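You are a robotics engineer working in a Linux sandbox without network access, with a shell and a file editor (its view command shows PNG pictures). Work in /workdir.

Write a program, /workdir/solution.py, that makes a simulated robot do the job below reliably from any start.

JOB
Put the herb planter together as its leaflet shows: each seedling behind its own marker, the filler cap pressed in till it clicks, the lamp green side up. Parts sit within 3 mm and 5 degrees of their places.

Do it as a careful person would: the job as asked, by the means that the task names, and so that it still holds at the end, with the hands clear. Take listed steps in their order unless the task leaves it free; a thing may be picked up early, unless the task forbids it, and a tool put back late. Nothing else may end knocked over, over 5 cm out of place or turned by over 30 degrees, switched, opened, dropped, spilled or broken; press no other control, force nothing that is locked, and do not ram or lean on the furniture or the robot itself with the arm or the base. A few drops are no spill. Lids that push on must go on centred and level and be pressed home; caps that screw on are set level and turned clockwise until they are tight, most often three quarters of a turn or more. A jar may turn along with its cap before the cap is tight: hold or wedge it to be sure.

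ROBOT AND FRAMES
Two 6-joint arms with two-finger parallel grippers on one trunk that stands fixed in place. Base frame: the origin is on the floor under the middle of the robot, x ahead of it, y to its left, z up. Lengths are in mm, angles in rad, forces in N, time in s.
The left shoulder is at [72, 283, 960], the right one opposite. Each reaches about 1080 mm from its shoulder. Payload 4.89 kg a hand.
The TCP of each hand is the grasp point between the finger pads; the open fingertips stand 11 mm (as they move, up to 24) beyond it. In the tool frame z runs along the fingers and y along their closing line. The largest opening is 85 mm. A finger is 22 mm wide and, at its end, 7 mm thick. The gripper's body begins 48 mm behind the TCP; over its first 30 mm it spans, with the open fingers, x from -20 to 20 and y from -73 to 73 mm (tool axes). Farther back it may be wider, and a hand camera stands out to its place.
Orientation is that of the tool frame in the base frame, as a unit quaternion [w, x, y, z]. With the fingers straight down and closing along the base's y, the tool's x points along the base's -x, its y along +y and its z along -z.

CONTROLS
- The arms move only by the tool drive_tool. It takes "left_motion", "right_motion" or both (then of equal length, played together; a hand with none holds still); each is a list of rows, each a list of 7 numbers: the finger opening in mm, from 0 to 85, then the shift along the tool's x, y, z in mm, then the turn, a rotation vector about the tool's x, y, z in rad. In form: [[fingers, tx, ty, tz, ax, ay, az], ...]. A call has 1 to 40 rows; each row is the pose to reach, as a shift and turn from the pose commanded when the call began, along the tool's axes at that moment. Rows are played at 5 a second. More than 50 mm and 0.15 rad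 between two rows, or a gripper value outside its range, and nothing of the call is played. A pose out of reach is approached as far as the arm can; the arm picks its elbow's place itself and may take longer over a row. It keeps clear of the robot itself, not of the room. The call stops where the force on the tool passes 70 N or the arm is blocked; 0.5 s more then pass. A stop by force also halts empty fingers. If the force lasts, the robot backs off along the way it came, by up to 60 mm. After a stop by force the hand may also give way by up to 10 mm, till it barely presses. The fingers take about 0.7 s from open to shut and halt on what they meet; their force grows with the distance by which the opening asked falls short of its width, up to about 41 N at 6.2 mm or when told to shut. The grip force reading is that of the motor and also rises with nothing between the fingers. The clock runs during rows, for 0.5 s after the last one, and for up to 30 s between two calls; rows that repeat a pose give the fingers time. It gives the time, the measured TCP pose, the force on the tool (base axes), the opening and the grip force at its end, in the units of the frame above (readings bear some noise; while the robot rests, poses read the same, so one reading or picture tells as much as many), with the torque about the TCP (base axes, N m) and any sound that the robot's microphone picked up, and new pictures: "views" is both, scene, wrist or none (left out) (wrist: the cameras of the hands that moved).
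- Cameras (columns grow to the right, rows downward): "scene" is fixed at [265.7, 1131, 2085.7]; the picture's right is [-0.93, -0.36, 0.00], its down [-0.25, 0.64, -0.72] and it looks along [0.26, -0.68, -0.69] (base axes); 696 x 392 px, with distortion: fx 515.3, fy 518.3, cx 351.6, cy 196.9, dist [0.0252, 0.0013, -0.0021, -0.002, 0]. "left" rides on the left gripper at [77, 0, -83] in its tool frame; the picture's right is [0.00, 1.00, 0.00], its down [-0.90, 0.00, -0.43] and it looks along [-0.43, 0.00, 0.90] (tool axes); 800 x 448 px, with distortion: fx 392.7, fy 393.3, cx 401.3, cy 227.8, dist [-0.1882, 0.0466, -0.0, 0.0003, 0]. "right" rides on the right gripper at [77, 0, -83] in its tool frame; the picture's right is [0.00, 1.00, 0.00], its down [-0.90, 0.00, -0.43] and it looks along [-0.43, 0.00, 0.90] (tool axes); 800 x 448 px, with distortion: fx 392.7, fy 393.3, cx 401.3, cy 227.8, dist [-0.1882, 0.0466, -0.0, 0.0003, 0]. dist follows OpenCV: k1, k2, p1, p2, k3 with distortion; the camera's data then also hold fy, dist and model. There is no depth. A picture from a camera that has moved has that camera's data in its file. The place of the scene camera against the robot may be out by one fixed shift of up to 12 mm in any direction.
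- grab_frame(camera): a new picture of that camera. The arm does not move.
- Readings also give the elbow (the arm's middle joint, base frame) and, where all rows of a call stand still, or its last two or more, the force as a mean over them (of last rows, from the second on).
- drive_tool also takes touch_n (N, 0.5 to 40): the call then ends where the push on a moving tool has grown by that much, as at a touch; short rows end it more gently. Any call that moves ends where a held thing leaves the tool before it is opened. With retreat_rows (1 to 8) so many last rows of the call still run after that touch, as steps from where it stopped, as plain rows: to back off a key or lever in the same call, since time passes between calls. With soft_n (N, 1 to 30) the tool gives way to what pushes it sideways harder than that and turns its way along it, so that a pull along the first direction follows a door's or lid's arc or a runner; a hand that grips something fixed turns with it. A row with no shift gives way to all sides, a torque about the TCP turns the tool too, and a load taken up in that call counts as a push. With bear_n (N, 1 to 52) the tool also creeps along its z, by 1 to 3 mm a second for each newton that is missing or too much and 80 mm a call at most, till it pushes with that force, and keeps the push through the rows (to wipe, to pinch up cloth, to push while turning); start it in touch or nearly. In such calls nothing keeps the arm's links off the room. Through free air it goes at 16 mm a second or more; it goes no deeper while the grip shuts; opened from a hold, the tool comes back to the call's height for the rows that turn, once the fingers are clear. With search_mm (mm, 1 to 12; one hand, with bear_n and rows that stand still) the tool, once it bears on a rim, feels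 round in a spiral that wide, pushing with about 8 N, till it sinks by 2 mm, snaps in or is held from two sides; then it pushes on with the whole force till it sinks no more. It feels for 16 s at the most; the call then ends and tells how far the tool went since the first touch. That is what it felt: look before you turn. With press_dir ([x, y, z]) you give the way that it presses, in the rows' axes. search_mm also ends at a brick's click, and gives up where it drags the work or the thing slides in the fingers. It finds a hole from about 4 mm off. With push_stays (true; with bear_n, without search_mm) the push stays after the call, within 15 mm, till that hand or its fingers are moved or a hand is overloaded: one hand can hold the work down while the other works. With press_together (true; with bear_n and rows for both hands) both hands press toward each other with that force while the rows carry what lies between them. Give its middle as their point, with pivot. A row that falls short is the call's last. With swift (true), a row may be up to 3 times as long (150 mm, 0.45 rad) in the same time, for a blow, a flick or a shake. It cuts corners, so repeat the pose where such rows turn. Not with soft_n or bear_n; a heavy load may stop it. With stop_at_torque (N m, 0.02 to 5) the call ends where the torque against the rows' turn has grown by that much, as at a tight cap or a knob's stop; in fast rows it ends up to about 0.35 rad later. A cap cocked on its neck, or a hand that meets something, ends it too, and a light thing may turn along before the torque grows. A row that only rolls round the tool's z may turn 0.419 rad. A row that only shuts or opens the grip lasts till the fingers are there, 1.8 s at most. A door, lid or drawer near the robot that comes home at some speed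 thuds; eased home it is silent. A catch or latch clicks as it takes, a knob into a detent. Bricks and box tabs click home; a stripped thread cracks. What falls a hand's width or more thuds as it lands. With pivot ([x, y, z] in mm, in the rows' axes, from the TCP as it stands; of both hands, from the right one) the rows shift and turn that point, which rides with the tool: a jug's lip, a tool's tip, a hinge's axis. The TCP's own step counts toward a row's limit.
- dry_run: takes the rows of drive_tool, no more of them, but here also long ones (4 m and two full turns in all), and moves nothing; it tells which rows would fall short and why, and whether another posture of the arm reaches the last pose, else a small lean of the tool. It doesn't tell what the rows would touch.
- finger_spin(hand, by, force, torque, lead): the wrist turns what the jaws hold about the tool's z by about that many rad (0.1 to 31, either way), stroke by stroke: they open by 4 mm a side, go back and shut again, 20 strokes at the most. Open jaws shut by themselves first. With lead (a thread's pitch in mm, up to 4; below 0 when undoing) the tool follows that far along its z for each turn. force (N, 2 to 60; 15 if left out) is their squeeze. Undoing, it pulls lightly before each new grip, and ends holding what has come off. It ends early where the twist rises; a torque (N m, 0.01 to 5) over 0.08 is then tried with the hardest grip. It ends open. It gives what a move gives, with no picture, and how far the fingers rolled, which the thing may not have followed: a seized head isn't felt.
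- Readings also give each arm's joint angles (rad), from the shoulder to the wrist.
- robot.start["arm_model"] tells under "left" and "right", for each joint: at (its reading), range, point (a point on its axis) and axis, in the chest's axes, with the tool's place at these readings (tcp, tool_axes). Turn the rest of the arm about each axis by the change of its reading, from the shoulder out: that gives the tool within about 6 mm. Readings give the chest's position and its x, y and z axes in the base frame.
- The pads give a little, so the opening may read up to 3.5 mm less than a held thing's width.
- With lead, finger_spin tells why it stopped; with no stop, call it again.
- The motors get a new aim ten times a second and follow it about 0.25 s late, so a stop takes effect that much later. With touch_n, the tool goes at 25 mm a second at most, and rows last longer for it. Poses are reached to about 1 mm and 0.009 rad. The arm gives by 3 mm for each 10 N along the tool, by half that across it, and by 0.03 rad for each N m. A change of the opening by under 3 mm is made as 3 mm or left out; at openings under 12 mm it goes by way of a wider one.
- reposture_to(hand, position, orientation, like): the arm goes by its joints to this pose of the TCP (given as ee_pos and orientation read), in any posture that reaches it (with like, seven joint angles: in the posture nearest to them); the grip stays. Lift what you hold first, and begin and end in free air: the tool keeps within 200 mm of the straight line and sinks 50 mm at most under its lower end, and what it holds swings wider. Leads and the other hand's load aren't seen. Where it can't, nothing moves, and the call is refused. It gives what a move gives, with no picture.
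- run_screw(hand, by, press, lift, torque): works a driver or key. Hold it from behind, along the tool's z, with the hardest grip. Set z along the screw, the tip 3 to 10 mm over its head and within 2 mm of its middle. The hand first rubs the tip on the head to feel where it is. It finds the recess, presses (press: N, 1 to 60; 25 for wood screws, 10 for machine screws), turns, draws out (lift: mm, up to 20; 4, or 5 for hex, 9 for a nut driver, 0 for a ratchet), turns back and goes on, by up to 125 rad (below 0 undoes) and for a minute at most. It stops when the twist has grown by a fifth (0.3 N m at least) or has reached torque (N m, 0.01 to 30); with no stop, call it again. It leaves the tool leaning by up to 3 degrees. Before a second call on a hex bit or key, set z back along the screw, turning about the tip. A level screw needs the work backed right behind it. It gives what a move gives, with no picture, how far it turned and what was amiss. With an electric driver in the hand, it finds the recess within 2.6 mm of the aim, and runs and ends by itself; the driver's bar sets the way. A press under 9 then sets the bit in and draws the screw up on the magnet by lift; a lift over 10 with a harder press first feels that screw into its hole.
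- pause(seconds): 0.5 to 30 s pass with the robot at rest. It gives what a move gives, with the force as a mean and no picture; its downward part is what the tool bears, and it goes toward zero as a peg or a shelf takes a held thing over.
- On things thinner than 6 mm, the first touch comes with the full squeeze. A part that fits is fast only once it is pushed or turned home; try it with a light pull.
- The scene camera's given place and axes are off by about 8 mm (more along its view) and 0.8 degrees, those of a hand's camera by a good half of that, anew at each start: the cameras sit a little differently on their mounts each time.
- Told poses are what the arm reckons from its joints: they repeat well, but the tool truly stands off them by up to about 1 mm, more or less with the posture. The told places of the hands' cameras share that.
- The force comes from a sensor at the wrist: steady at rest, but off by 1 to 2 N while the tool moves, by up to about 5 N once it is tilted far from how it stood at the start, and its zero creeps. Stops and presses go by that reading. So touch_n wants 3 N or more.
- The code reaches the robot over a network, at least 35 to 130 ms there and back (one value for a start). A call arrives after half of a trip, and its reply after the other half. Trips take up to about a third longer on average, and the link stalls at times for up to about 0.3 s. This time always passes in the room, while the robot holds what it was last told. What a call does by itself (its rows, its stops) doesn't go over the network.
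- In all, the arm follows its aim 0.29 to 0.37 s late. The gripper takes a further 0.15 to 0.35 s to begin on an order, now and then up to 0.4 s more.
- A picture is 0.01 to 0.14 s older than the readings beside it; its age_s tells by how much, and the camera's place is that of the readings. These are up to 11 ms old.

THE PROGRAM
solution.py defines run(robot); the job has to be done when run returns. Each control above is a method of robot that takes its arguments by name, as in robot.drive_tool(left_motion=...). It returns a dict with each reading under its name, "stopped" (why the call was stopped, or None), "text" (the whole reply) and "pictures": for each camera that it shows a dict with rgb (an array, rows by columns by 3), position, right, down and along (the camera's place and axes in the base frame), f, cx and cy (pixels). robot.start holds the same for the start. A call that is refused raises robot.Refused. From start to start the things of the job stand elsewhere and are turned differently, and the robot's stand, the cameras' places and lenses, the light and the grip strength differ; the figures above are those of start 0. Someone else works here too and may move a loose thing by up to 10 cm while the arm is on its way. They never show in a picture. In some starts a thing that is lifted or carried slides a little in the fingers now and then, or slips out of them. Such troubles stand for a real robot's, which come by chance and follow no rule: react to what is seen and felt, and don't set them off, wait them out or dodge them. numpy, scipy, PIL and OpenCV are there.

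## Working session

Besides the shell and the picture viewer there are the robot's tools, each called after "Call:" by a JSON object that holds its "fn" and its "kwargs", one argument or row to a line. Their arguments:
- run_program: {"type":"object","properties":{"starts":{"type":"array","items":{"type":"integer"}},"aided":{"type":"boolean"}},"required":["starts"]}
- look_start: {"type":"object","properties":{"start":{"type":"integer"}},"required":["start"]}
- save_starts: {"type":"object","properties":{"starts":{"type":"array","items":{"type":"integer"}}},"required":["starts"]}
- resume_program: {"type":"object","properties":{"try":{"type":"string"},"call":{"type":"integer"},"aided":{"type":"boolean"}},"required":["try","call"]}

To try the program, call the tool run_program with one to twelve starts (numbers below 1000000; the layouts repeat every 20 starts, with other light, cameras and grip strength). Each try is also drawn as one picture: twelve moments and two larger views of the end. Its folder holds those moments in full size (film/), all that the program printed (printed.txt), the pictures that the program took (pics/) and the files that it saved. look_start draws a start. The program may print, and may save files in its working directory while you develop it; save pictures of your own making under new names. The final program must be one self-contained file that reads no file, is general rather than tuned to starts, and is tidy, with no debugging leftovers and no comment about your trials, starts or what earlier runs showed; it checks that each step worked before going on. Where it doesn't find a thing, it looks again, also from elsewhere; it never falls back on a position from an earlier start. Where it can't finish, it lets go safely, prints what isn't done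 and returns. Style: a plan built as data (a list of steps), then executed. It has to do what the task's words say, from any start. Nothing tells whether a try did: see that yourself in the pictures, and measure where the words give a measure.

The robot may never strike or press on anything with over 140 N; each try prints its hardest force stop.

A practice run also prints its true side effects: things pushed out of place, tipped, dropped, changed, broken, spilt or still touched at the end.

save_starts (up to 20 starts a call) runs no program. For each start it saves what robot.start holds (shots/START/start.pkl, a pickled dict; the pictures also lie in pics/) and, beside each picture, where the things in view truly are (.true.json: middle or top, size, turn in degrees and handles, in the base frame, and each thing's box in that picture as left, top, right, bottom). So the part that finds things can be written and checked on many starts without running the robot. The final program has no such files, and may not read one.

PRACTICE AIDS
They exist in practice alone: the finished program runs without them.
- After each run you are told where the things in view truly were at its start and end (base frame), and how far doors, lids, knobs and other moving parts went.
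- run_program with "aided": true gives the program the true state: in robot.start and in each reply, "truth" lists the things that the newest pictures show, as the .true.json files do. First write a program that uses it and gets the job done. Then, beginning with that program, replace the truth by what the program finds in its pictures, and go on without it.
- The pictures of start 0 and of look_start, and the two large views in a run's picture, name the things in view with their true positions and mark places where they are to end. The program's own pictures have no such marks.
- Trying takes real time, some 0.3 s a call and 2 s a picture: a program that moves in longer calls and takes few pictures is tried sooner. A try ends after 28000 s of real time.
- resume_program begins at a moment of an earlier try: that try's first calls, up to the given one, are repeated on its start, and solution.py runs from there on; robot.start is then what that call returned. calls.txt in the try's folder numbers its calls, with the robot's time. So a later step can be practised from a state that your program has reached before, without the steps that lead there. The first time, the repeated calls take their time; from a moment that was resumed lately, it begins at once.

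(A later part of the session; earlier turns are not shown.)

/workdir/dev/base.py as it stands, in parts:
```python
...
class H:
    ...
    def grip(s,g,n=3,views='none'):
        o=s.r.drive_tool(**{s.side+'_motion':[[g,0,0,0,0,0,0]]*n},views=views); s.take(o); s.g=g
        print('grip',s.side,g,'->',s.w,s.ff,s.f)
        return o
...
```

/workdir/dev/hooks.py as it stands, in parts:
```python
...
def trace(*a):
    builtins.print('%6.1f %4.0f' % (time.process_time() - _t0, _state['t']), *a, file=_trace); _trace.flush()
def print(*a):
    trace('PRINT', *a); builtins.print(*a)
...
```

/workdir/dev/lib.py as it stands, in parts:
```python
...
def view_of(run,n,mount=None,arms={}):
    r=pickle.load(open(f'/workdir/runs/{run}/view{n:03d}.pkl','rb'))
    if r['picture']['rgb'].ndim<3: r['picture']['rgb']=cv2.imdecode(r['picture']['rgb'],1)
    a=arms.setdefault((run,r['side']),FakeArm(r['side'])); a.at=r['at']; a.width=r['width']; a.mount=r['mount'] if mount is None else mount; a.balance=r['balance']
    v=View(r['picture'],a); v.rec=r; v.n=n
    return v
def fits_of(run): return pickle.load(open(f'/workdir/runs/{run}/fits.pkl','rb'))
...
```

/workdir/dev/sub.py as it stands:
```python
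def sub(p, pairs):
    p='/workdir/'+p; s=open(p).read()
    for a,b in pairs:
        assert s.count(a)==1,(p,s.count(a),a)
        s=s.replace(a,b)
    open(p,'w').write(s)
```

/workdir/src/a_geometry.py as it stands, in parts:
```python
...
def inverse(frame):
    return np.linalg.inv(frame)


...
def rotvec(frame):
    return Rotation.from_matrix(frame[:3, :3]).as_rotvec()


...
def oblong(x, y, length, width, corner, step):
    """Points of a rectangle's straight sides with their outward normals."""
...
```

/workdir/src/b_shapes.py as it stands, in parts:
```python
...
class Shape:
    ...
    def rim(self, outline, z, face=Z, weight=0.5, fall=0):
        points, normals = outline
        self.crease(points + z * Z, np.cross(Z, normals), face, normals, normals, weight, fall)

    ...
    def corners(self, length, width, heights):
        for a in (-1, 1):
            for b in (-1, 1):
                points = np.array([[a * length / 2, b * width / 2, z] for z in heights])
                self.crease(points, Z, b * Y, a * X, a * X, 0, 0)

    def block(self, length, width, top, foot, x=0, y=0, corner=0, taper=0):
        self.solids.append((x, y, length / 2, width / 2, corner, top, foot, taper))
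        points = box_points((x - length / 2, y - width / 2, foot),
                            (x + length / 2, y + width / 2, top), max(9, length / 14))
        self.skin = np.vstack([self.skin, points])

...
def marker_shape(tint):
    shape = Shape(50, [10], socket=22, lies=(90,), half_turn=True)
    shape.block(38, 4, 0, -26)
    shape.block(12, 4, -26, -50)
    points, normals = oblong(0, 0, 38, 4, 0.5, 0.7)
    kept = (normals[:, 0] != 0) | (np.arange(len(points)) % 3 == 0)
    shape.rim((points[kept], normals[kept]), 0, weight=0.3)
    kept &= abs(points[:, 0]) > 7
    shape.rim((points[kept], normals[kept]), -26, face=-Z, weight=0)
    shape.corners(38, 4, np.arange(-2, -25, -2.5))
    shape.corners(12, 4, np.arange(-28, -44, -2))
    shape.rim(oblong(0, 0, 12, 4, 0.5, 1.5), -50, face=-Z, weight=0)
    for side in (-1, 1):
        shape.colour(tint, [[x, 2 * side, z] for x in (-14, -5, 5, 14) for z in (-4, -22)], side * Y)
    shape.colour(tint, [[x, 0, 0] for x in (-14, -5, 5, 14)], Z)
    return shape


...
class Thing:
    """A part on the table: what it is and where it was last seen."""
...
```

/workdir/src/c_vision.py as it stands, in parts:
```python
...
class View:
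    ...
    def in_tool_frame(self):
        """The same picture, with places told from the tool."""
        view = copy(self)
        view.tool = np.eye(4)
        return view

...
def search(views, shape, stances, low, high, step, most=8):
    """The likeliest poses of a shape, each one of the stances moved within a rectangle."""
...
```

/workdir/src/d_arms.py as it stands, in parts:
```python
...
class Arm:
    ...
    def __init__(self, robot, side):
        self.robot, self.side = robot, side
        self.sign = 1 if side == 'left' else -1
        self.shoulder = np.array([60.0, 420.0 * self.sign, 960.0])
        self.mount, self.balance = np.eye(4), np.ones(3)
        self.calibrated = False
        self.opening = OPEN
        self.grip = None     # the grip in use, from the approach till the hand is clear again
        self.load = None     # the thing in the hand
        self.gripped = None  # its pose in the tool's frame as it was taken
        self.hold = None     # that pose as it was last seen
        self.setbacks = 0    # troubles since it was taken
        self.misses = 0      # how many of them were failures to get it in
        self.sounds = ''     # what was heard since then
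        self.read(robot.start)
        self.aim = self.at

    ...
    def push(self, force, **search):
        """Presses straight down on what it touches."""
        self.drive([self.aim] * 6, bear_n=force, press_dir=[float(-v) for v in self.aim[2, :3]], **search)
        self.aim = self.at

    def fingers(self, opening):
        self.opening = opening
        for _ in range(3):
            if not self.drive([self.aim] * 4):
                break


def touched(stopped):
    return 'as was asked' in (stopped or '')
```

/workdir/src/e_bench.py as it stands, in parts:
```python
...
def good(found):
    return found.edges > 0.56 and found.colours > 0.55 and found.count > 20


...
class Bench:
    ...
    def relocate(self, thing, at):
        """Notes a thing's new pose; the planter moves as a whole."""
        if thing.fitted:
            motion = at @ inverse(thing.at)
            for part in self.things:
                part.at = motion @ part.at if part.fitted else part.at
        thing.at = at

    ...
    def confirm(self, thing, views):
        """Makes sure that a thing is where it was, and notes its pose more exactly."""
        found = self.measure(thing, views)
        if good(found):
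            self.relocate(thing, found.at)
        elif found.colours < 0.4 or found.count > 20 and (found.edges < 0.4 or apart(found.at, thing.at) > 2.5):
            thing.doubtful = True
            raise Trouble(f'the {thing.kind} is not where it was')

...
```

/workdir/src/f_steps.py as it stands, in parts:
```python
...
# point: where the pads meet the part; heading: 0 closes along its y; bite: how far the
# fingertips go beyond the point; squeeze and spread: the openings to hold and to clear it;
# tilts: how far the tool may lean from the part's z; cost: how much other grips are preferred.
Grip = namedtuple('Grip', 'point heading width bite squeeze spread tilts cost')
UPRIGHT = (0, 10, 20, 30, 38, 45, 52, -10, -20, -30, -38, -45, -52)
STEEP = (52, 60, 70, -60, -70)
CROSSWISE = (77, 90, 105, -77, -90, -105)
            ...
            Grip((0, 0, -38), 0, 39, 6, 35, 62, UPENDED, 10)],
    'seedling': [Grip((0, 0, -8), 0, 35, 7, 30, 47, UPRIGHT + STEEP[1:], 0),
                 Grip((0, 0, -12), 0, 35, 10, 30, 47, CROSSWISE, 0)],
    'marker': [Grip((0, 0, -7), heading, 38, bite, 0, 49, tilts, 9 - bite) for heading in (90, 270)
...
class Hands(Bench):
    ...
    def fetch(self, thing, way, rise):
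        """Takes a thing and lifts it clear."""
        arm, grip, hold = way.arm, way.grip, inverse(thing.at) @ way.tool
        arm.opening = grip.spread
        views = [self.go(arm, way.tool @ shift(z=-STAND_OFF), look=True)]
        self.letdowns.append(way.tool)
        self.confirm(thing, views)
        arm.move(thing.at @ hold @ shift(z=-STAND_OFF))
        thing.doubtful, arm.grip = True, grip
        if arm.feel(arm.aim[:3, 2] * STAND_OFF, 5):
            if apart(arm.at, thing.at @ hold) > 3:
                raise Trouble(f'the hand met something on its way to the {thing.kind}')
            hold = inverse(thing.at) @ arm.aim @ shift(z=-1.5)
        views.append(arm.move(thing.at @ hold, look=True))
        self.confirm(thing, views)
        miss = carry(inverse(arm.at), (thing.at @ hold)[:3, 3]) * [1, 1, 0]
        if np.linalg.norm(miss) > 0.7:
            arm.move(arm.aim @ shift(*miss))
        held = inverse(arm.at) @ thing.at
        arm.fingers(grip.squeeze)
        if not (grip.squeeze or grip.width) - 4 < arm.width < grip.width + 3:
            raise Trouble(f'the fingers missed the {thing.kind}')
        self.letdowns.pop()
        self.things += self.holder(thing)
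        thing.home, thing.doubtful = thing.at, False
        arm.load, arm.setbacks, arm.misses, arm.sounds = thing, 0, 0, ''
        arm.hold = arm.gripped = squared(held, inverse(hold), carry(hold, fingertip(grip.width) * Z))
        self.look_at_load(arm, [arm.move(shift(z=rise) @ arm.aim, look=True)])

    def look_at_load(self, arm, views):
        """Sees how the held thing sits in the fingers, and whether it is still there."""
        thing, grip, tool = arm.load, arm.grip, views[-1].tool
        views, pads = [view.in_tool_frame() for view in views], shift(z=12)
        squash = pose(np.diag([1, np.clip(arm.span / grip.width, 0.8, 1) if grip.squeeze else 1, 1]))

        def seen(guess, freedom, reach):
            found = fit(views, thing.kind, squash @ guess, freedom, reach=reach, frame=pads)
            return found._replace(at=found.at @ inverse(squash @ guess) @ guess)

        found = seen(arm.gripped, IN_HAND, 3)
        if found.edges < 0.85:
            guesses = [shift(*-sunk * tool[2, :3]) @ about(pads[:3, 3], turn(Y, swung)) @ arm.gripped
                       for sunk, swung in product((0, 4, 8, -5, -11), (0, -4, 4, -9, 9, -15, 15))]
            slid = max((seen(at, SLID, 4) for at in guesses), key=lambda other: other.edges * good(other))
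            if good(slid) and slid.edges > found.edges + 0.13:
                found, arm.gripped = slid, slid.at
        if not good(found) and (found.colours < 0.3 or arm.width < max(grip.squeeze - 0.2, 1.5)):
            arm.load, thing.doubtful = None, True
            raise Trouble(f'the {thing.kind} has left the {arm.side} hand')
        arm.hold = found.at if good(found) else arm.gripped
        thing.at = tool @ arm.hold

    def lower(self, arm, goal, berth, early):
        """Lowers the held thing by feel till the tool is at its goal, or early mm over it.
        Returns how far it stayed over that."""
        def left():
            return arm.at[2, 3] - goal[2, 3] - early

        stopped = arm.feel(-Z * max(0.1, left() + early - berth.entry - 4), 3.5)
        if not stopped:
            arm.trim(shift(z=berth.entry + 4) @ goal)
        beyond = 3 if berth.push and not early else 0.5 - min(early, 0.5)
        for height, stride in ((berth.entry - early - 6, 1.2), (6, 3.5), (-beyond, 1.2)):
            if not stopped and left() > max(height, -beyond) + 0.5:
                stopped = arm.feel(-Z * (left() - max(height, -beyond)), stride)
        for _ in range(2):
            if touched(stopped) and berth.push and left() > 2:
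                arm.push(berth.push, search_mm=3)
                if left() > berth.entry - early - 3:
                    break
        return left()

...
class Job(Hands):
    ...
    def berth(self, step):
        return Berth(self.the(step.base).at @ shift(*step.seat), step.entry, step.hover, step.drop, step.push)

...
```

View /workdir/v/sf.png

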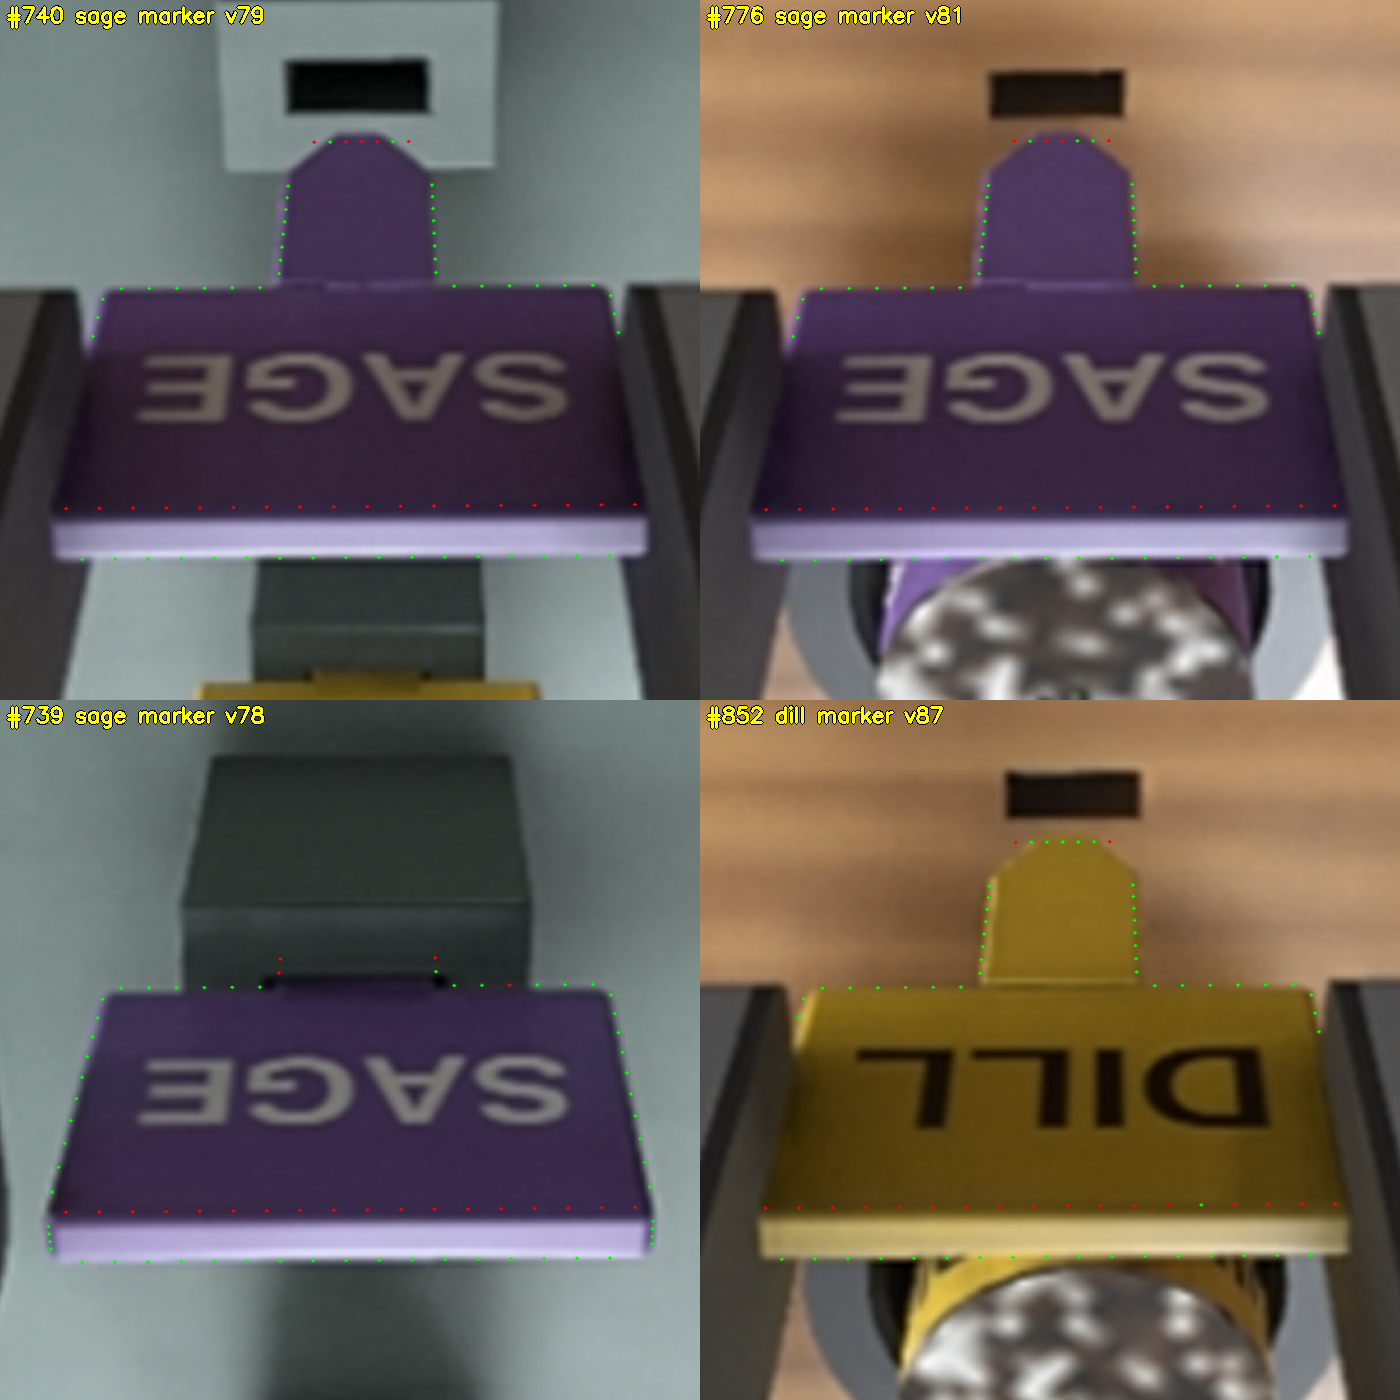

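```bash
cd /workdir/dev && cat lib.py && cat > refit.py <<'EOF'
from lib import *
import re
# refit.py 'regex of trace lines' runs...: repeats those fits with the current source
pat=sys.argv[1]; D=[]
for run in sys.argv[2:]:
    F=fits_of(run)
    for l in open(f'../runs/{run}/trace.txt'):
        m=re.search(r'fit#(\d+)',l)
        if not m or not re.search(pat,l): continue
        f=F[int(m[1])]; vs=[view_of(run,n,f['mount']) for n in f['views']]
        if 'HAND' in l: vs=[v.in_tool_frame() for v in vs]
        r=fit(vs,f['kind'],f['guess'],f['freedom'],[Thing(*t) for t in f['things']],f['reach'],f['frame'])
        d=np.r_[r.at[:3,3]-f['guess'][:3,3],np.degrees(rotvec(r.at@inverse(f['guess']))),r.edges]; D.append(d)
        print(run[4:],m[0],f['kind'],r.at[:3,3],d,'n%d'%r.count)
print('mean',np.mean(D,axis=0))
EOF
cat > /tmp/e.py <<'EOF'
from sub import sub
sub('src/b_shapes.py',[("""    shape.block(38, 4, 0, -26)
    shape.block(12, 4, -26, -50)
    points, normals = oblong(0, 0, 38, 4, 0.5, 0.7)""","""    shape.block(38, 3, 0, -26)
    shape.block(12, 3, -26, -50)
    points, normals = oblong(0, 0, 38, 3, 0.4, 0.7)"""),
("""    shape.corners(38, 4, np.arange(-2, -25, -2.5))
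    shape.corners(12, 4, np.arange(-28, -44, -2))
    shape.rim(oblong(0, 0, 12, 4, 0.5, 1.5), -50, face=-Z, weight=0)""","""    shape.corners(38, 3, np.arange(-2, -25, -2.5))
    shape.corners(12, 3, np.arange(-28, -44, -2))
    shape.rim(oblong(0, 0, 4, 3, 0.4, 0.5), -50, face=-Z, weight=0)"""),
("[[x, 2 * side, z]","[[x, 1.5 * side, z]")])
EOF
cd /workdir && PYTHONPATH=dev python3 /tmp/e.py && cd dev && python3 refit.py 'marker.*HAND' 022_start102 022_start119 022_start101; python3 refit.py 'marker \[\d+, \d+\] .*n1\d\d $' 022_start102 022_start119 022_start101
```

```text
import glob, pickle, time, sys
_src=''.join(open(f).read() for f in sorted(glob.glob('/workdir/src/*.py')))
exec(compile(_src,'src','exec'),globals())
STARTS=(0,4,5,7,8,10,11,12,14,17,18,19)
class FakeArm:
    def __init__(s,side):
        s.side=side; s.width=85; s.camera_offset=np.zeros(3); s.mount=np.eye(4); s.balance=np.ones(3,np.float32)
def load(s):
    L=pickle.load(open(f'/workdir/runs/006_start{s}/log.pkl','rb'))
    arms={k:FakeArm(k) for k in ('left','right')}
    views=[]
    offs={'left':[],'right':[]}
    for o in L:
        side=list(o['pictures'])[0]; a=arms[side]; a.width=o[side+'_grip_width']; a.at=shift(*o[side+'_ee_pos'])
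        v=View(o['pictures'][side],a); views.append(v)
    truth={}
    for o in L:
        for t in o['truth']: truth[(t['name'],tuple(t['centre']))]=t
    return arms,views,list(truth.values())
NAMES={'planter trough':'trough','water-level float':'float','planter deck':'deck','net cup':'cup','lamp post':'post','grow lamp':'lamp','filler cap':'cap'}
def true_pose(t):
    k=NAMES.get(t['name'],t['name'])
    if k not in SHAPES: return k,None
    top=t['foot_top_z'][1]
    if 'seedling' in k: top=t['foot_top_z'][0]+68
    return k,shift(t['centre'][0],t['centre'][1],top)@turn(Z,t['yaw'])
def draw(view,items,img=None,scale=1):
    im=(view.rgb[:,:,::-1].copy() if img is None else img)
    if scale!=1 and img is None: im=cv2.resize(im,None,fx=scale,fy=scale,interpolation=cv2.INTER_CUBIC)
    for shape,at,col in items:
        p=placed_edges(view,shape,at)[0]; it=Thing.__new__(Thing); it.shape=shape; it.at=at
        p=p[view.shows(p,[it])]
        for u in (view.project(p)+0.5)*scale-0.5: cv2.circle(im,(int(round(u[0]*16)),int(round(u[1]*16))),12,col,-1,cv2.LINE_AA,4)
    return im
np.set_printoptions(precision=2,suppress=True,linewidth=200)
def view_of(run,n,mount=None,arms={}):
    r=pickle.load(open(f'/workdir/runs/{run}/view{n:03d}.pkl','rb'))
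    if r['picture']['rgb'].ndim<3: r['picture']['rgb']=cv2.imdecode(r['picture']['rgb'],1)
    a=arms.setdefault((run,r['side']),FakeArm(r['side'])); a.at=r['at']; a.width=r['width']; a.mount=r['mount'] if mount is None else mount; a.balance=r['balance']
    v=View(r['picture'],a); v.rec=r; v.n=n
    return v
def fits_of(run): return pickle.load(open(f'/workdir/runs/{run}/fits.pkl','rb'))
def label(im,t):
    cv2.putText(im,str(t),(6,22),0,0.7,(0,0,0),4); cv2.putText(im,str(t),(6,22),0,0.7,(0,255,255),2); return im
def sheet(ims,cols,path):
    while len(ims)%cols: ims.append(np.zeros_like(ims[0]))
    cv2.imwrite('/workdir/v/'+path,np.vstack([np.hstack(ims[i:i+cols]) for i in range(0,len(ims),cols)]))
start102 fit#740 sage marker [-1.   -0.02  8.01] [-0.35 -0.02 -0.05  0.    1.19 -0.02  0.91] n64
start102 fit#776 sage marker [-0.82 -0.25  7.77] [-0.17 -0.25 -0.28 -0.06  1.24  0.01  0.93] n128
start102 fit#816 dill marker [-0.27 -0.28  6.47] [-0.14 -0.28 -0.43 -0.01  0.65  0.03  0.91] n63
start102 fit#852 dill marker [-0.26 -0.32  6.46] [-0.13 -0.32 -0.45  0.01  0.77  0.02  0.92] n124
start102 fit#857 mint marker [-0.73 -0.14  6.89] [-0.25 -0.14  0.24 -0.06  0.67  0.07  0.91] n63
start102 fit#893 mint marker [-1.02 -0.03  6.78] [-0.54 -0.03  0.13 -0.14  1.4   0.08  0.91] n126
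start102 fit#930 mint marker [-0.98 -0.04  6.72] [-0.49 -0.04  0.07 -0.15  1.31  0.08  0.9 ] n126
start119 fit#588 sage marker [-0.59  0.42  7.36] [-0.33  0.42 -0.14 -0.21  0.91  0.17  0.94] n60
start119 fit#624 sage marker [-0.1  -0.04  6.83] [ 0.17 -0.04 -0.67 -0.23  0.76  0.24  0.96] n120
start119 fit#664 dill marker [-0.3   0.03  6.59] [ 0.05  0.03 -0.5   0.03  0.46 -0.08  0.94] n60
start119 fit#700 dill marker [-0.33  0.03  6.64] [ 0.02  0.03 -0.46  0.06  0.52 -0.08  0.97] n120
start119 fit#737 dill marker [-0.31  0.05  6.62] [ 0.03  0.05 -0.47  0.07  0.5  -0.08  0.96] n120
start119 fit#777 mint marker [-0.37  0.25  7.78] [-0.3   0.25  0.08 -0.05  0.51  0.    0.95] n61
start119 fit#813 mint marker [-0.57  0.31  7.73] [-0.5   0.31  0.03 -0.11  0.98 -0.01  0.96] n122
start119 fit#850 mint marker [-0.56  0.3   7.71] [-0.49  0.3   0.01 -0.11  0.96 -0.01  0.96] n122
start101 fit#798 sage marker [0.11 0.11 7.49] [-0.31  0.11 -0.18  0.14  1.16 -0.23  0.95] n60
start101 fit#834 sage marker [-0.01  0.11  7.65] [-0.43  0.11 -0.02  0.17  1.2  -0.25  0.97] n120
start101 fit#839 dill marker [ 0.77 -0.23  7.4 ] [-0.   -0.23 -0.62  0.07  0.86 -0.06  0.91] n62
start101 fit#875 dill marker [ 0.94 -0.27  7.17] [ 0.17 -0.27 -0.85  0.01  0.88 -0.02  0.94] n126
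start101 fit#915 mint marker [-0.22 -0.11  7.45] [-0.18 -0.11  0.35  0.01  0.22  0.04  0.88] n60
start101 fit#951 mint marker [-0.62 -0.03  7.25] [-0.58 -0.03  0.15 -0.02  1.22  0.01  0.96] n120
start101 fit#988 mint marker [-0.6  -0.05  7.24] [-0.56 -0.05  0.14 -0.04  1.2   0.03  0.91] n120
mean [-0.24 -0.01 -0.18 -0.03  0.89 -0.    0.93]
start102 fit#739 sage marker [675.19 410.12 809.83] [ 0.24  0.09  0.22  0.    0.01 -0.05  0.89] n128
start102 fit#815 dill marker [749.62 410.05 810.8 ] [-0.23  0.06  1.26 -0.    0.01  0.12  0.85] n130
start102 fit#856 mint marker [825.34 410.17 809.54] [-0.07  0.26  0.56  0.    0.02 -0.27  0.91] n128
start119 fit#587 sage marker [658.53 408.85 810.22] [ 0.06 -0.04  0.55 -0.    0.01 -0.4   0.82] n128
start119 fit#663 dill marker [733.05 413.45 810.46] [-0.33  0.01  0.99 -0.    0.01  0.47  0.92] n130
start119 fit#776 mint marker [807.88 418.21 810.73] [-0.31 -0.19  0.95  0.    0.01  0.06  0.88] n130
start101 fit#797 sage marker [676.18 410.11 809.57] [-0.09 -0.08  0.85  0.    0.01 -0.04  0.89] n128
start101 fit#838 dill marker [750.81 410.24 809.59] [ 0.14  0.34  0.44 -0.    0.01  0.46  0.87] n128
start101 fit#914 mint marker [826.03 410.31 809.55] [-0.26  0.36  1.01 -0.    0.02 -0.3   0.88] n132
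mean [-0.09  0.09  0.76 -0.    0.01  0.01  0.88]
```

```bash
cd /workdir && cat > /tmp/e.py <<'EOF'
from sub import sub
sub('src/f_steps.py',[
("""# fingertips go beyond the point; squeeze and spread: the openings to hold and to clear it;
# tilts: how far the tool may lean from the part's z; cost: how much other grips are preferred.
Grip = namedtuple('Grip', 'point heading width bite squeeze spread tilts cost')
""","""# fingertips go beyond the point; squeeze and spread: the openings to hold and to clear it;
# tilts: how far the tool may lean from the part's z; cost: how much other grips are preferred;
# stages: openings at which the jaws halt as they shut, so as not to overshoot into a soft part.
Grip = namedtuple('Grip', 'point heading width bite squeeze spread tilts cost stages', defaults=[()])
"""),
("""[Grip((0, 0, -8), 0, 35, 7, 30, 47, UPRIGHT + STEEP[1:], 0),
                 Grip((0, 0, -12), 0, 35, 10, 30, 47, CROSSWISE, 0)]""",
"""[Grip((0, 0, -8), 0, 35, 7, 31.5, 47, UPRIGHT + STEEP[1:], 0, (38, 34.5)),
                 Grip((0, 0, -12), 0, 35, 10, 31.5, 47, CROSSWISE, 0, (38, 34.5))]"""),
("""        arm.fingers(grip.squeeze)
""","""        for opening in (*grip.stages, grip.squeeze):
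            arm.fingers(opening)
"""),
("""        arm.load, arm.setbacks, arm.misses, arm.sounds = thing, 0, 0, ''
""","""        arm.load, arm.taken_at, arm.setbacks, arm.misses, arm.sounds = thing, arm.width, 0, 0, ''
"""),
("arm.width < max(grip.squeeze - 0.2, 1.5)):","arm.width < arm.taken_at - 2):"),
("""        for _ in range(2):
            if touched(stopped) and berth.push and left() > 2:
                arm.push(berth.push, search_mm=3)
                if left() > berth.entry - early - 3:
                    break
""","""        for search in ({}, {'search_mm': 3}, {'search_mm': 3}):
            if touched(stopped) and berth.push and left() > 2:
                arm.push(berth.push, **search)
                if search and left() > berth.entry - early - 3:
                    break
"""),
])
sub('src/d_arms.py',[("""        self.setbacks = 0 ""","""        self.taken_at = 0    # the opening as it was taken
        self.setbacks = 0 """)])
sub('src/e_bench.py',[("""        if good(found):
            self.relocate(thing, found.at)
        elif""","""        if good(found) or found.edges > 0.7 and found.count > 100:
            self.relocate(thing, found.at)
        elif""")])
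EOF
PYTHONPATH=dev python3 /tmp/e.py && ./build.sh && grep -n "taken_at" src/*.py | head; cat dev/mocks.sh
```

```text
src/d_arms.py:22:        self.taken_at = 0    # the opening as it was taken
src/f_steps.py:212:        arm.load, arm.taken_at, arm.setbacks, arm.misses, arm.sounds = thing, arm.width, 0, 0, ''
src/f_steps.py:233:        if not good(found) and (found.colours < 0.3 or arm.width < arm.taken_at - 2):
#!/bin/bash
# mocks.sh "args" "args" ...
export OMP_NUM_THREADS=1 OPENBLAS_NUM_THREADS=1
printf '%s\n' "$@" | xargs -P2 -I{} sh -c 'python /workdir/dev/mock.py {} 2>&1 | grep -v "planter is done" | uniq -c | cut -c1-220 | tail -${N:-12}'
```

Call:
{"fn": "run_program", "kwargs": {
  "starts": [201,202,209,213,216,204]
}}

```text
start 201: the program ran to its end; ended at 9205 s after 1674 calls; force stops 0; side effects: none; picture: runs/029_start201/film.png
truly, at the start (base frame, mm): planter trough middle [790.0, 50.0, 787.0], turned -90.0 degrees; water-level float middle [820.0, -370.0, 811.0], turned -90.0 degrees; planter deck middle [790.0, -205.0, 772.0], turned 0.0 degrees; net cup middle [675.0, 330.0, 785.0], turned -90.0 degrees; sage seedling middle [675.0, 255.0, 814.0], turned -90.0 degrees; sage marker middle [675.0, 410.0, 785.0], turned -90.0 degrees; net cup middle [750.0, 330.0, 785.0], turned -90.0 degrees; dill seedling middle [750.0, 255.0, 812.0], turned -90.0 degrees; dill marker middle [750.0, 410.0, 785.0], turned -90.0 degrees; net cup middle [1014.0, 385.0, 777.0], turned -29.0 degrees; mint seedling middle [825.0, 255.0, 810.0], turned -90.0 degrees; mint marker middle [825.0, 410.0, 785.0], turned -90.0 degrees; lamp post middle [665.0, -370.0, 857.0], turned -90.0 degrees; lamp post middle [735.0, -370.0,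 857.0], turned -90.0 degrees; grow lamp middle [790.0, -317.0, 778.0], turned 0.0 degrees; filler cap middle [905.0, -367.0, 767.0], turned 0.0 degrees
truly, at the end (base frame, mm): planter trough middle [790.0, 50.0, 787.0], turned -90.0 degrees; water-level float middle [759.0, 170.0, 809.0], turned -15.0 degrees; planter deck middle [790.0, 50.0, 827.0], turned -90.0 degrees; net cup middle [801.0, -23.0, 817.0], turned -150.0 degrees; sage seedling middle [675.0, 255.0, 814.0], turned -90.0 degrees; sage marker middle [675.0, 410.0, 785.0], turned -90.0 degrees; net cup middle [802.0, 50.0, 817.0], turned 180.0 degrees; dill seedling middle [750.0, 255.0, 812.0], turned -90.0 degrees; dill marker middle [750.0, 410.0, 785.0], turned -90.0 degrees; net cup middle [1105.0, 374.0, 777.0], turned -26.0 degrees; mint seedling middle [825.0, 255.0, 810.0], turned -90.0 degrees; mint marker middle [825.0, 410.0, 785.0], turned -90.0 degrees; lamp post middle [665.0, -370.0, 857.0], turned -90.0 degrees; lamp post middle [735.0, -370.0, 857.0], turned -90.0 degrees; grow lamp middle [790.0, -317.0, 778.0], turned 0.0 degrees; filler cap middle [905.0, -367.0, 767.0], turned 0.0 degrees
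net cup for the sage: the cup has left the left hand
net cup for the sage: the cup has left the left hand
net cup for the sage: the cup is not where it was
net cup for the sage: the cup does not come to lie handily
net cup for the sage: the cup does not come to lie handily
net cup for the sage: the cup is not where it was
net cup for the sage: the cup does not come to lie handily
net cup for the sage: the cup does not come to lie handily
net cup for the sage: the cup does not come to lie handily
net cup for the sage: the cup does not come to lie handily
net cup for the sage: the cup does not come to lie handily
net cup for the sage: the cup does not come to lie handily
Not done: net cup for the sage; sage seedling; dill seedling; mint seedling; sage marker; dill marker; mint marker; filler cap into its hole; filler cap pressed till it clicks; left post; right post; lamp, green side up; last look at the planter

start 202: the program ran to its end; ended at 850 s after 327 calls; force stops 0; side effects: none; picture: runs/029_start202/film.png
truly, at the start (base frame, mm): planter trough middle [790.0, 50.0, 787.0], turned -90.0 degrees; water-level float middle [820.0, -370.0, 811.0], turned -90.0 degrees; planter deck middle [790.0, -205.0, 772.0], turned 0.0 degrees; net cup middle [675.0, 330.0, 785.0], turned -90.0 degrees; sage seedling middle [675.0, 255.0, 814.0], turned -90.0 degrees; sage marker middle [675.0, 410.0, 785.0], turned -90.0 degrees; net cup middle [750.0, 330.0, 785.0], turned -90.0 degrees; dill seedling middle [750.0, 255.0, 812.0], turned -90.0 degrees; dill marker middle [750.0, 410.0, 785.0], turned -90.0 degrees; net cup middle [920.0, 309.0, 777.0], turned -134.0 degrees; mint seedling middle [825.0, 255.0, 810.0], turned -90.0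 degrees; mint marker middle [825.0, 410.0, 785.0], turned -90.0 degrees; lamp post middle [665.0, -370.0, 857.0], turned -90.0 degrees; lamp post middle [735.0, -370.0, 857.0], turned -90.0 degrees; grow lamp middle [790.0, -317.0, 778.0], turned 0.0 degrees; filler cap middle [905.0, -367.0, 767.0], turned 0.0 degrees
truly, at the end (base frame, mm): planter trough middle [790.0, 50.0, 787.0], turned -90.0 degrees; water-level float middle [758.0, 170.0, 809.0], turned -15.0 degrees; planter deck middle [789.0, 50.0, 827.0], turned -90.0 degrees; net cup middle [802.0, -21.0, 817.0], turned -150.0 degrees; sage seedling middle [801.0, 123.0, 850.0], turned -105.0 degrees; sage marker middle [749.0, 122.0, 836.0], turned -90.0 degrees; net cup middle [802.0, 49.0, 817.0], turned -180.0 degrees; dill seedling middle [801.0, 51.0, 848.0], turned -135.0 degrees; dill marker middle [749.0, 50.0, 836.0], turned -90.0 degrees; net cup middle [802.0, 122.0, 817.0], turned -179.0 degrees; mint seedling middle [801.0, -22.0, 846.0], turned -135.0 degrees; mint marker middle [749.0, -22.0, 836.0], turned -90.0 degrees; lamp post middle [802.0, -81.0, 889.0], turned -60.0 degrees; lamp post middle [802.0, 181.0, 889.0], turned -60.0 degrees; grow lamp middle [802.0, 51.0, 978.0], turned -90.0 degrees; filler cap middle [758.0, -71.0, 838.0], turned 136.0 degrees
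The planter is done.

start 209: the program ran to its end; ended at 887 s after 338 calls; force stops 0; side effects: none; picture: runs/029_start209/film.png
truly, at the start (base frame, mm): planter trough middle [790.0, 100.0, 787.0], turned -90.0 degrees; water-level float middle [820.0, -320.0, 811.0], turned -90.0 degrees; planter deck middle [790.0, -155.0, 772.0], turned 0.0 degrees; net cup middle [675.0, 380.0, 785.0], turned -90.0 degrees; sage seedling middle [675.0, 305.0, 814.0], turned -90.0 degrees; sage marker middle [675.0, 460.0, 785.0], turned -90.0 degrees; net cup middle [750.0, 380.0, 785.0], turned -90.0 degrees; dill seedling middle [750.0, 305.0, 812.0], turned -90.0 degrees; dill marker middle [750.0, 460.0, 785.0], turned -90.0 degrees; net cup middle [995.0, 450.0, 777.0], turned -159.0 degrees; mint seedling middle [825.0, 305.0, 810.0], turned -90.0 degrees; mint marker middle [825.0, 460.0, 785.0], turned -90.0 degrees; lamp post middle [665.0, -320.0, 857.0], turned -90.0 degrees; lamp post middle [735.0, -320.0, 857.0], turned -90.0 degrees; grow lamp middle [790.0, -267.0, 778.0], turned 0.0 degrees; filler cap middle [905.0, -317.0, 767.0], turned 0.0 degrees
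truly, at the end (base frame, mm): planter trough middle [790.0, 100.0, 787.0], turned -90.0 degrees; water-level float middle [758.0, 220.0, 809.0], turned -15.0 degrees; planter deck middle [790.0, 100.0, 827.0], turned -90.0 degrees; net cup middle [802.0, 28.0, 817.0], turned -150.0 degrees; sage seedling middle [801.0, 173.0, 850.0], turned -105.0 degrees; sage marker middle [750.0, 172.0, 836.0], turned -90.0 degrees; net cup middle [802.0, 100.0, 817.0], turned -179.0 degrees; dill seedling middle [802.0, 101.0, 848.0], turned -135.0 degrees; dill marker middle [750.0, 100.0, 836.0], turned -90.0 degrees; net cup middle [801.0, 173.0, 817.0], turned 142.0 degrees; mint seedling middle [801.0, 29.0, 846.0], turned -135.0 degrees; mint marker middle [750.0, 27.0, 836.0], turned -90.0 degrees; lamp post middle [802.0, 231.0, 889.0], turned -45.0 degrees; lamp post middle [802.0, -31.0, 889.0], turned -75.0 degrees; grow lamp middle [801.0, 101.0, 978.0], turned -90.0 degrees; filler cap middle [759.0, -21.0, 838.0], turned 135.0 degrees
The planter is done.

start 213: the program ran to its end; ended at 865 s after 329 calls; force stops 0; side effects: none; picture: runs/029_start213/film.png
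truly, at the start (base frame, mm): planter trough middle [790.0, 50.0, 787.0], turned -90.0 degrees; water-level float middle [820.0, -370.0, 811.0], turned -90.0 degrees; planter deck middle [790.0, -205.0, 772.0], turned 0.0 degrees; net cup middle [675.0, 330.0, 785.0], turned -90.0 degrees; sage seedling middle [675.0, 255.0, 814.0], turned -90.0 degrees; sage marker middle [675.0, 410.0, 785.0], turned -90.0 degrees; net cup middle [750.0, 330.0, 785.0], turned -90.0 degrees; dill seedling middle [750.0, 255.0, 812.0], turned -90.0 degrees; dill marker middle [750.0, 410.0, 785.0], turned -90.0 degrees; net cup middle [796.0, 515.0, 777.0], turned -116.0 degrees; mint seedling middle [825.0, 255.0, 810.0], turned -90.0 degrees; mint marker middle [825.0, 410.0, 785.0], turned -90.0 degrees; lamp post middle [665.0, -370.0, 857.0], turned -90.0 degrees; lamp post middle [735.0, -370.0, 857.0], turned -90.0 degrees; grow lamp middle [790.0, -317.0, 778.0], turned 0.0 degrees; filler cap middle [905.0, -367.0, 767.0], turned 0.0 degrees
truly, at the end (base frame, mm): planter trough middle [790.0, 50.0, 787.0], turned -90.0 degrees; water-level float middle [758.0, 170.0, 809.0], turned -15.0 degrees; planter deck middle [789.0, 50.0, 827.0], turned -90.0 degrees; net cup middle [801.0, 50.0, 817.0], turned -180.0 degrees; sage seedling middle [801.0, 122.0, 850.0], turned -105.0 degrees; sage marker middle [749.0, 122.0, 836.0], turned -90.0 degrees; net cup middle [802.0, 122.0, 817.0], turned 180.0 degrees; dill seedling middle [802.0, 50.0, 848.0], turned -135.0 degrees; dill marker middle [749.0, 50.0, 836.0], turned -90.0 degrees; net cup middle [801.0, -22.0, 817.0], turned -148.0 degrees; mint seedling middle [801.0, -21.0, 846.0], turned -135.0 degrees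; mint marker middle [749.0, -22.0, 836.0], turned -90.0 degrees; lamp post middle [802.0, -81.0, 889.0], turned -60.0 degrees; lamp post middle [802.0, 181.0, 889.0], turned -60.0 degrees; grow lamp middle [801.0, 51.0, 978.0], turned -90.0 degrees; filler cap middle [759.0, -71.0, 838.0], turned 136.0 degrees
The planter is done.

start 216: the program ran to its end; ended at 1130 s after 215 calls; force stops 0; side effects: none; picture: runs/029_start216/film.png
truly, at the start (base frame, mm): planter trough middle [790.0, 50.0, 787.0], turned -90.0 degrees; water-level float middle [820.0, -370.0, 811.0], turned -90.0 degrees; planter deck middle [790.0, -205.0, 772.0], turned 0.0 degrees; net cup middle [675.0, 330.0, 785.0], turned -90.0 degrees; sage seedling middle [675.0, 255.0, 814.0], turned -90.0 degrees; sage marker middle [675.0, 410.0, 785.0], turned -90.0 degrees; net cup middle [750.0, 330.0, 785.0], turned -90.0 degrees; dill seedling middle [750.0, 255.0, 812.0], turned -90.0 degrees; dill marker middle [750.0, 410.0, 785.0], turned -90.0 degrees; net cup middle [1019.0, 383.0, 777.0], turned 116.0 degrees; mint seedling middle [825.0, 255.0, 810.0], turned -90.0 degrees; mint marker middle [825.0, 410.0, 785.0], turned -90.0 degrees; lamp post middle [665.0, -370.0, 857.0], turned -90.0 degrees; lamp post middle [735.0, -370.0, 857.0], turned -90.0 degrees; grow lamp middle [790.0, -317.0, 778.0], turned 0.0 degrees; filler cap middle [905.0, -367.0, 767.0], turned 0.0 degrees
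truly, at the end (base frame, mm): planter trough middle [786.0, 50.0, 787.0], turned -91.0 degrees; water-level float middle [755.0, 170.0, 809.0], turned -16.0 degrees; planter deck middle [786.0, 49.0, 827.0], turned -90.0 degrees; net cup middle [675.0, 330.0, 785.0], turned -90.0 degrees; sage seedling middle [675.0, 255.0, 814.0], turned -90.0 degrees; sage marker middle [675.0, 410.0, 785.0], turned -90.0 degrees; net cup middle [750.0, 330.0, 785.0], turned -90.0 degrees; dill seedling middle [750.0, 255.0, 812.0], turned -90.0 degrees; dill marker middle [750.0, 410.0, 785.0], turned -90.0 degrees; net cup middle [1019.0, 383.0, 777.0], turned 116.0 degrees; mint seedling middle [825.0, 255.0, 810.0], turned -90.0 degrees; mint marker middle [825.0, 410.0, 785.0], turned -90.0 degrees; lamp post middle [665.0, -370.0, 857.0], turned -90.0 degrees; lamp post middle [735.0, -370.0, 857.0], turned -90.0 degrees; grow lamp middle [790.0, -317.0, 778.0], turned 0.0 degrees; filler cap middle [905.0, -367.0, 767.0], turned 0.0 degrees
deck onto the trough: the deck has slid in the fingers
deck onto the trough: the deck does not sit right
deck onto the trough: the trough is not where it was
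deck onto the trough: the trough is not where it was
deck onto the trough: the trough is not where it was
deck onto the trough: the trough is not where it was
deck onto the trough: the trough is not where it was
deck onto the trough: the trough is not where it was
deck onto the trough: the trough is not where it was
deck onto the trough: the trough is not where it was
deck onto the trough: the trough is not where it was
deck onto the trough: the trough is not where it was
Not done: deck onto the trough; net cup for the mint; net cup for the dill; net cup for the sage; sage seedling; dill seedling; mint seedling; sage marker; dill marker; mint marker; filler cap into its hole; filler cap pressed till it clicks; left post; right post; lamp, green side up; last look at the planter

start 204: the program ran to its end; ended at 921 s after 338 calls; force stops 0; side effects: none; picture: runs/029_start204/film.png
truly, at the start (base frame, mm): planter trough middle [790.0, -50.0, 787.0], turned -90.0 degrees; water-level float middle [834.0, -470.0, 811.0], turned -90.0 degrees; planter deck middle [803.0, -305.0, 772.0], turned 0.0 degrees; net cup middle [675.0, 230.0, 785.0], turned -90.0 degrees; sage seedling middle [675.0, 155.0, 814.0], turned -90.0 degrees; sage marker middle [675.0, 310.0, 785.0], turned -90.0 degrees; net cup middle [750.0, 230.0, 785.0], turned -90.0 degrees; dill seedling middle [750.0, 155.0, 812.0], turned -90.0 degrees; dill marker middle [750.0, 310.0, 785.0], turned -90.0 degrees; net cup middle [907.0, 280.0, 773.0], turned 158.0 degrees; mint seedling middle [825.0, 155.0, 810.0], turned -90.0 degrees; mint marker middle [825.0, 310.0, 785.0], turned -90.0 degrees; lamp post middle [679.0, -470.0, 857.0], turned -90.0 degrees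; lamp post middle [749.0, -470.0, 857.0], turned -90.0 degrees; grow lamp middle [804.0, -417.0, 778.0], turned 0.0 degrees; filler cap middle [919.0, -466.0, 767.0], turned 0.0 degrees
truly, at the end (base frame, mm): planter trough middle [790.0, -50.0, 787.0], turned -90.0 degrees; water-level float middle [758.0, 71.0, 809.0], turned -15.0 degrees; planter deck middle [789.0, -49.0, 827.0], turned -90.0 degrees; net cup middle [802.0, -121.0, 817.0], turned -120.0 degrees; sage seedling middle [800.0, 24.0, 850.0], turned -91.0 degrees; sage marker middle [750.0, 23.0, 836.0], turned -90.0 degrees; net cup middle [802.0, -49.0, 817.0], turned -90.0 degrees; dill seedling middle [802.0, -49.0, 848.0], turned -122.0 degrees; dill marker middle [749.0, -49.0, 836.0], turned -90.0 degrees; net cup middle [802.0, 23.0, 817.0], turned 122.0 degrees; mint seedling middle [801.0, -121.0, 846.0], turned -136.0 degrees; mint marker middle [749.0, -122.0, 836.0], turned -90.0 degrees; lamp post middle [802.0, 81.0, 889.0], turned -45.0 degrees; lamp post middle [802.0, -181.0, 889.0], turned -60.0 degrees; grow lamp middle [802.0, -49.0, 978.0], turned -90.0 degrees; filler cap middle [758.0, -170.0, 838.0], turned 135.0 degrees
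The planter is done.
```

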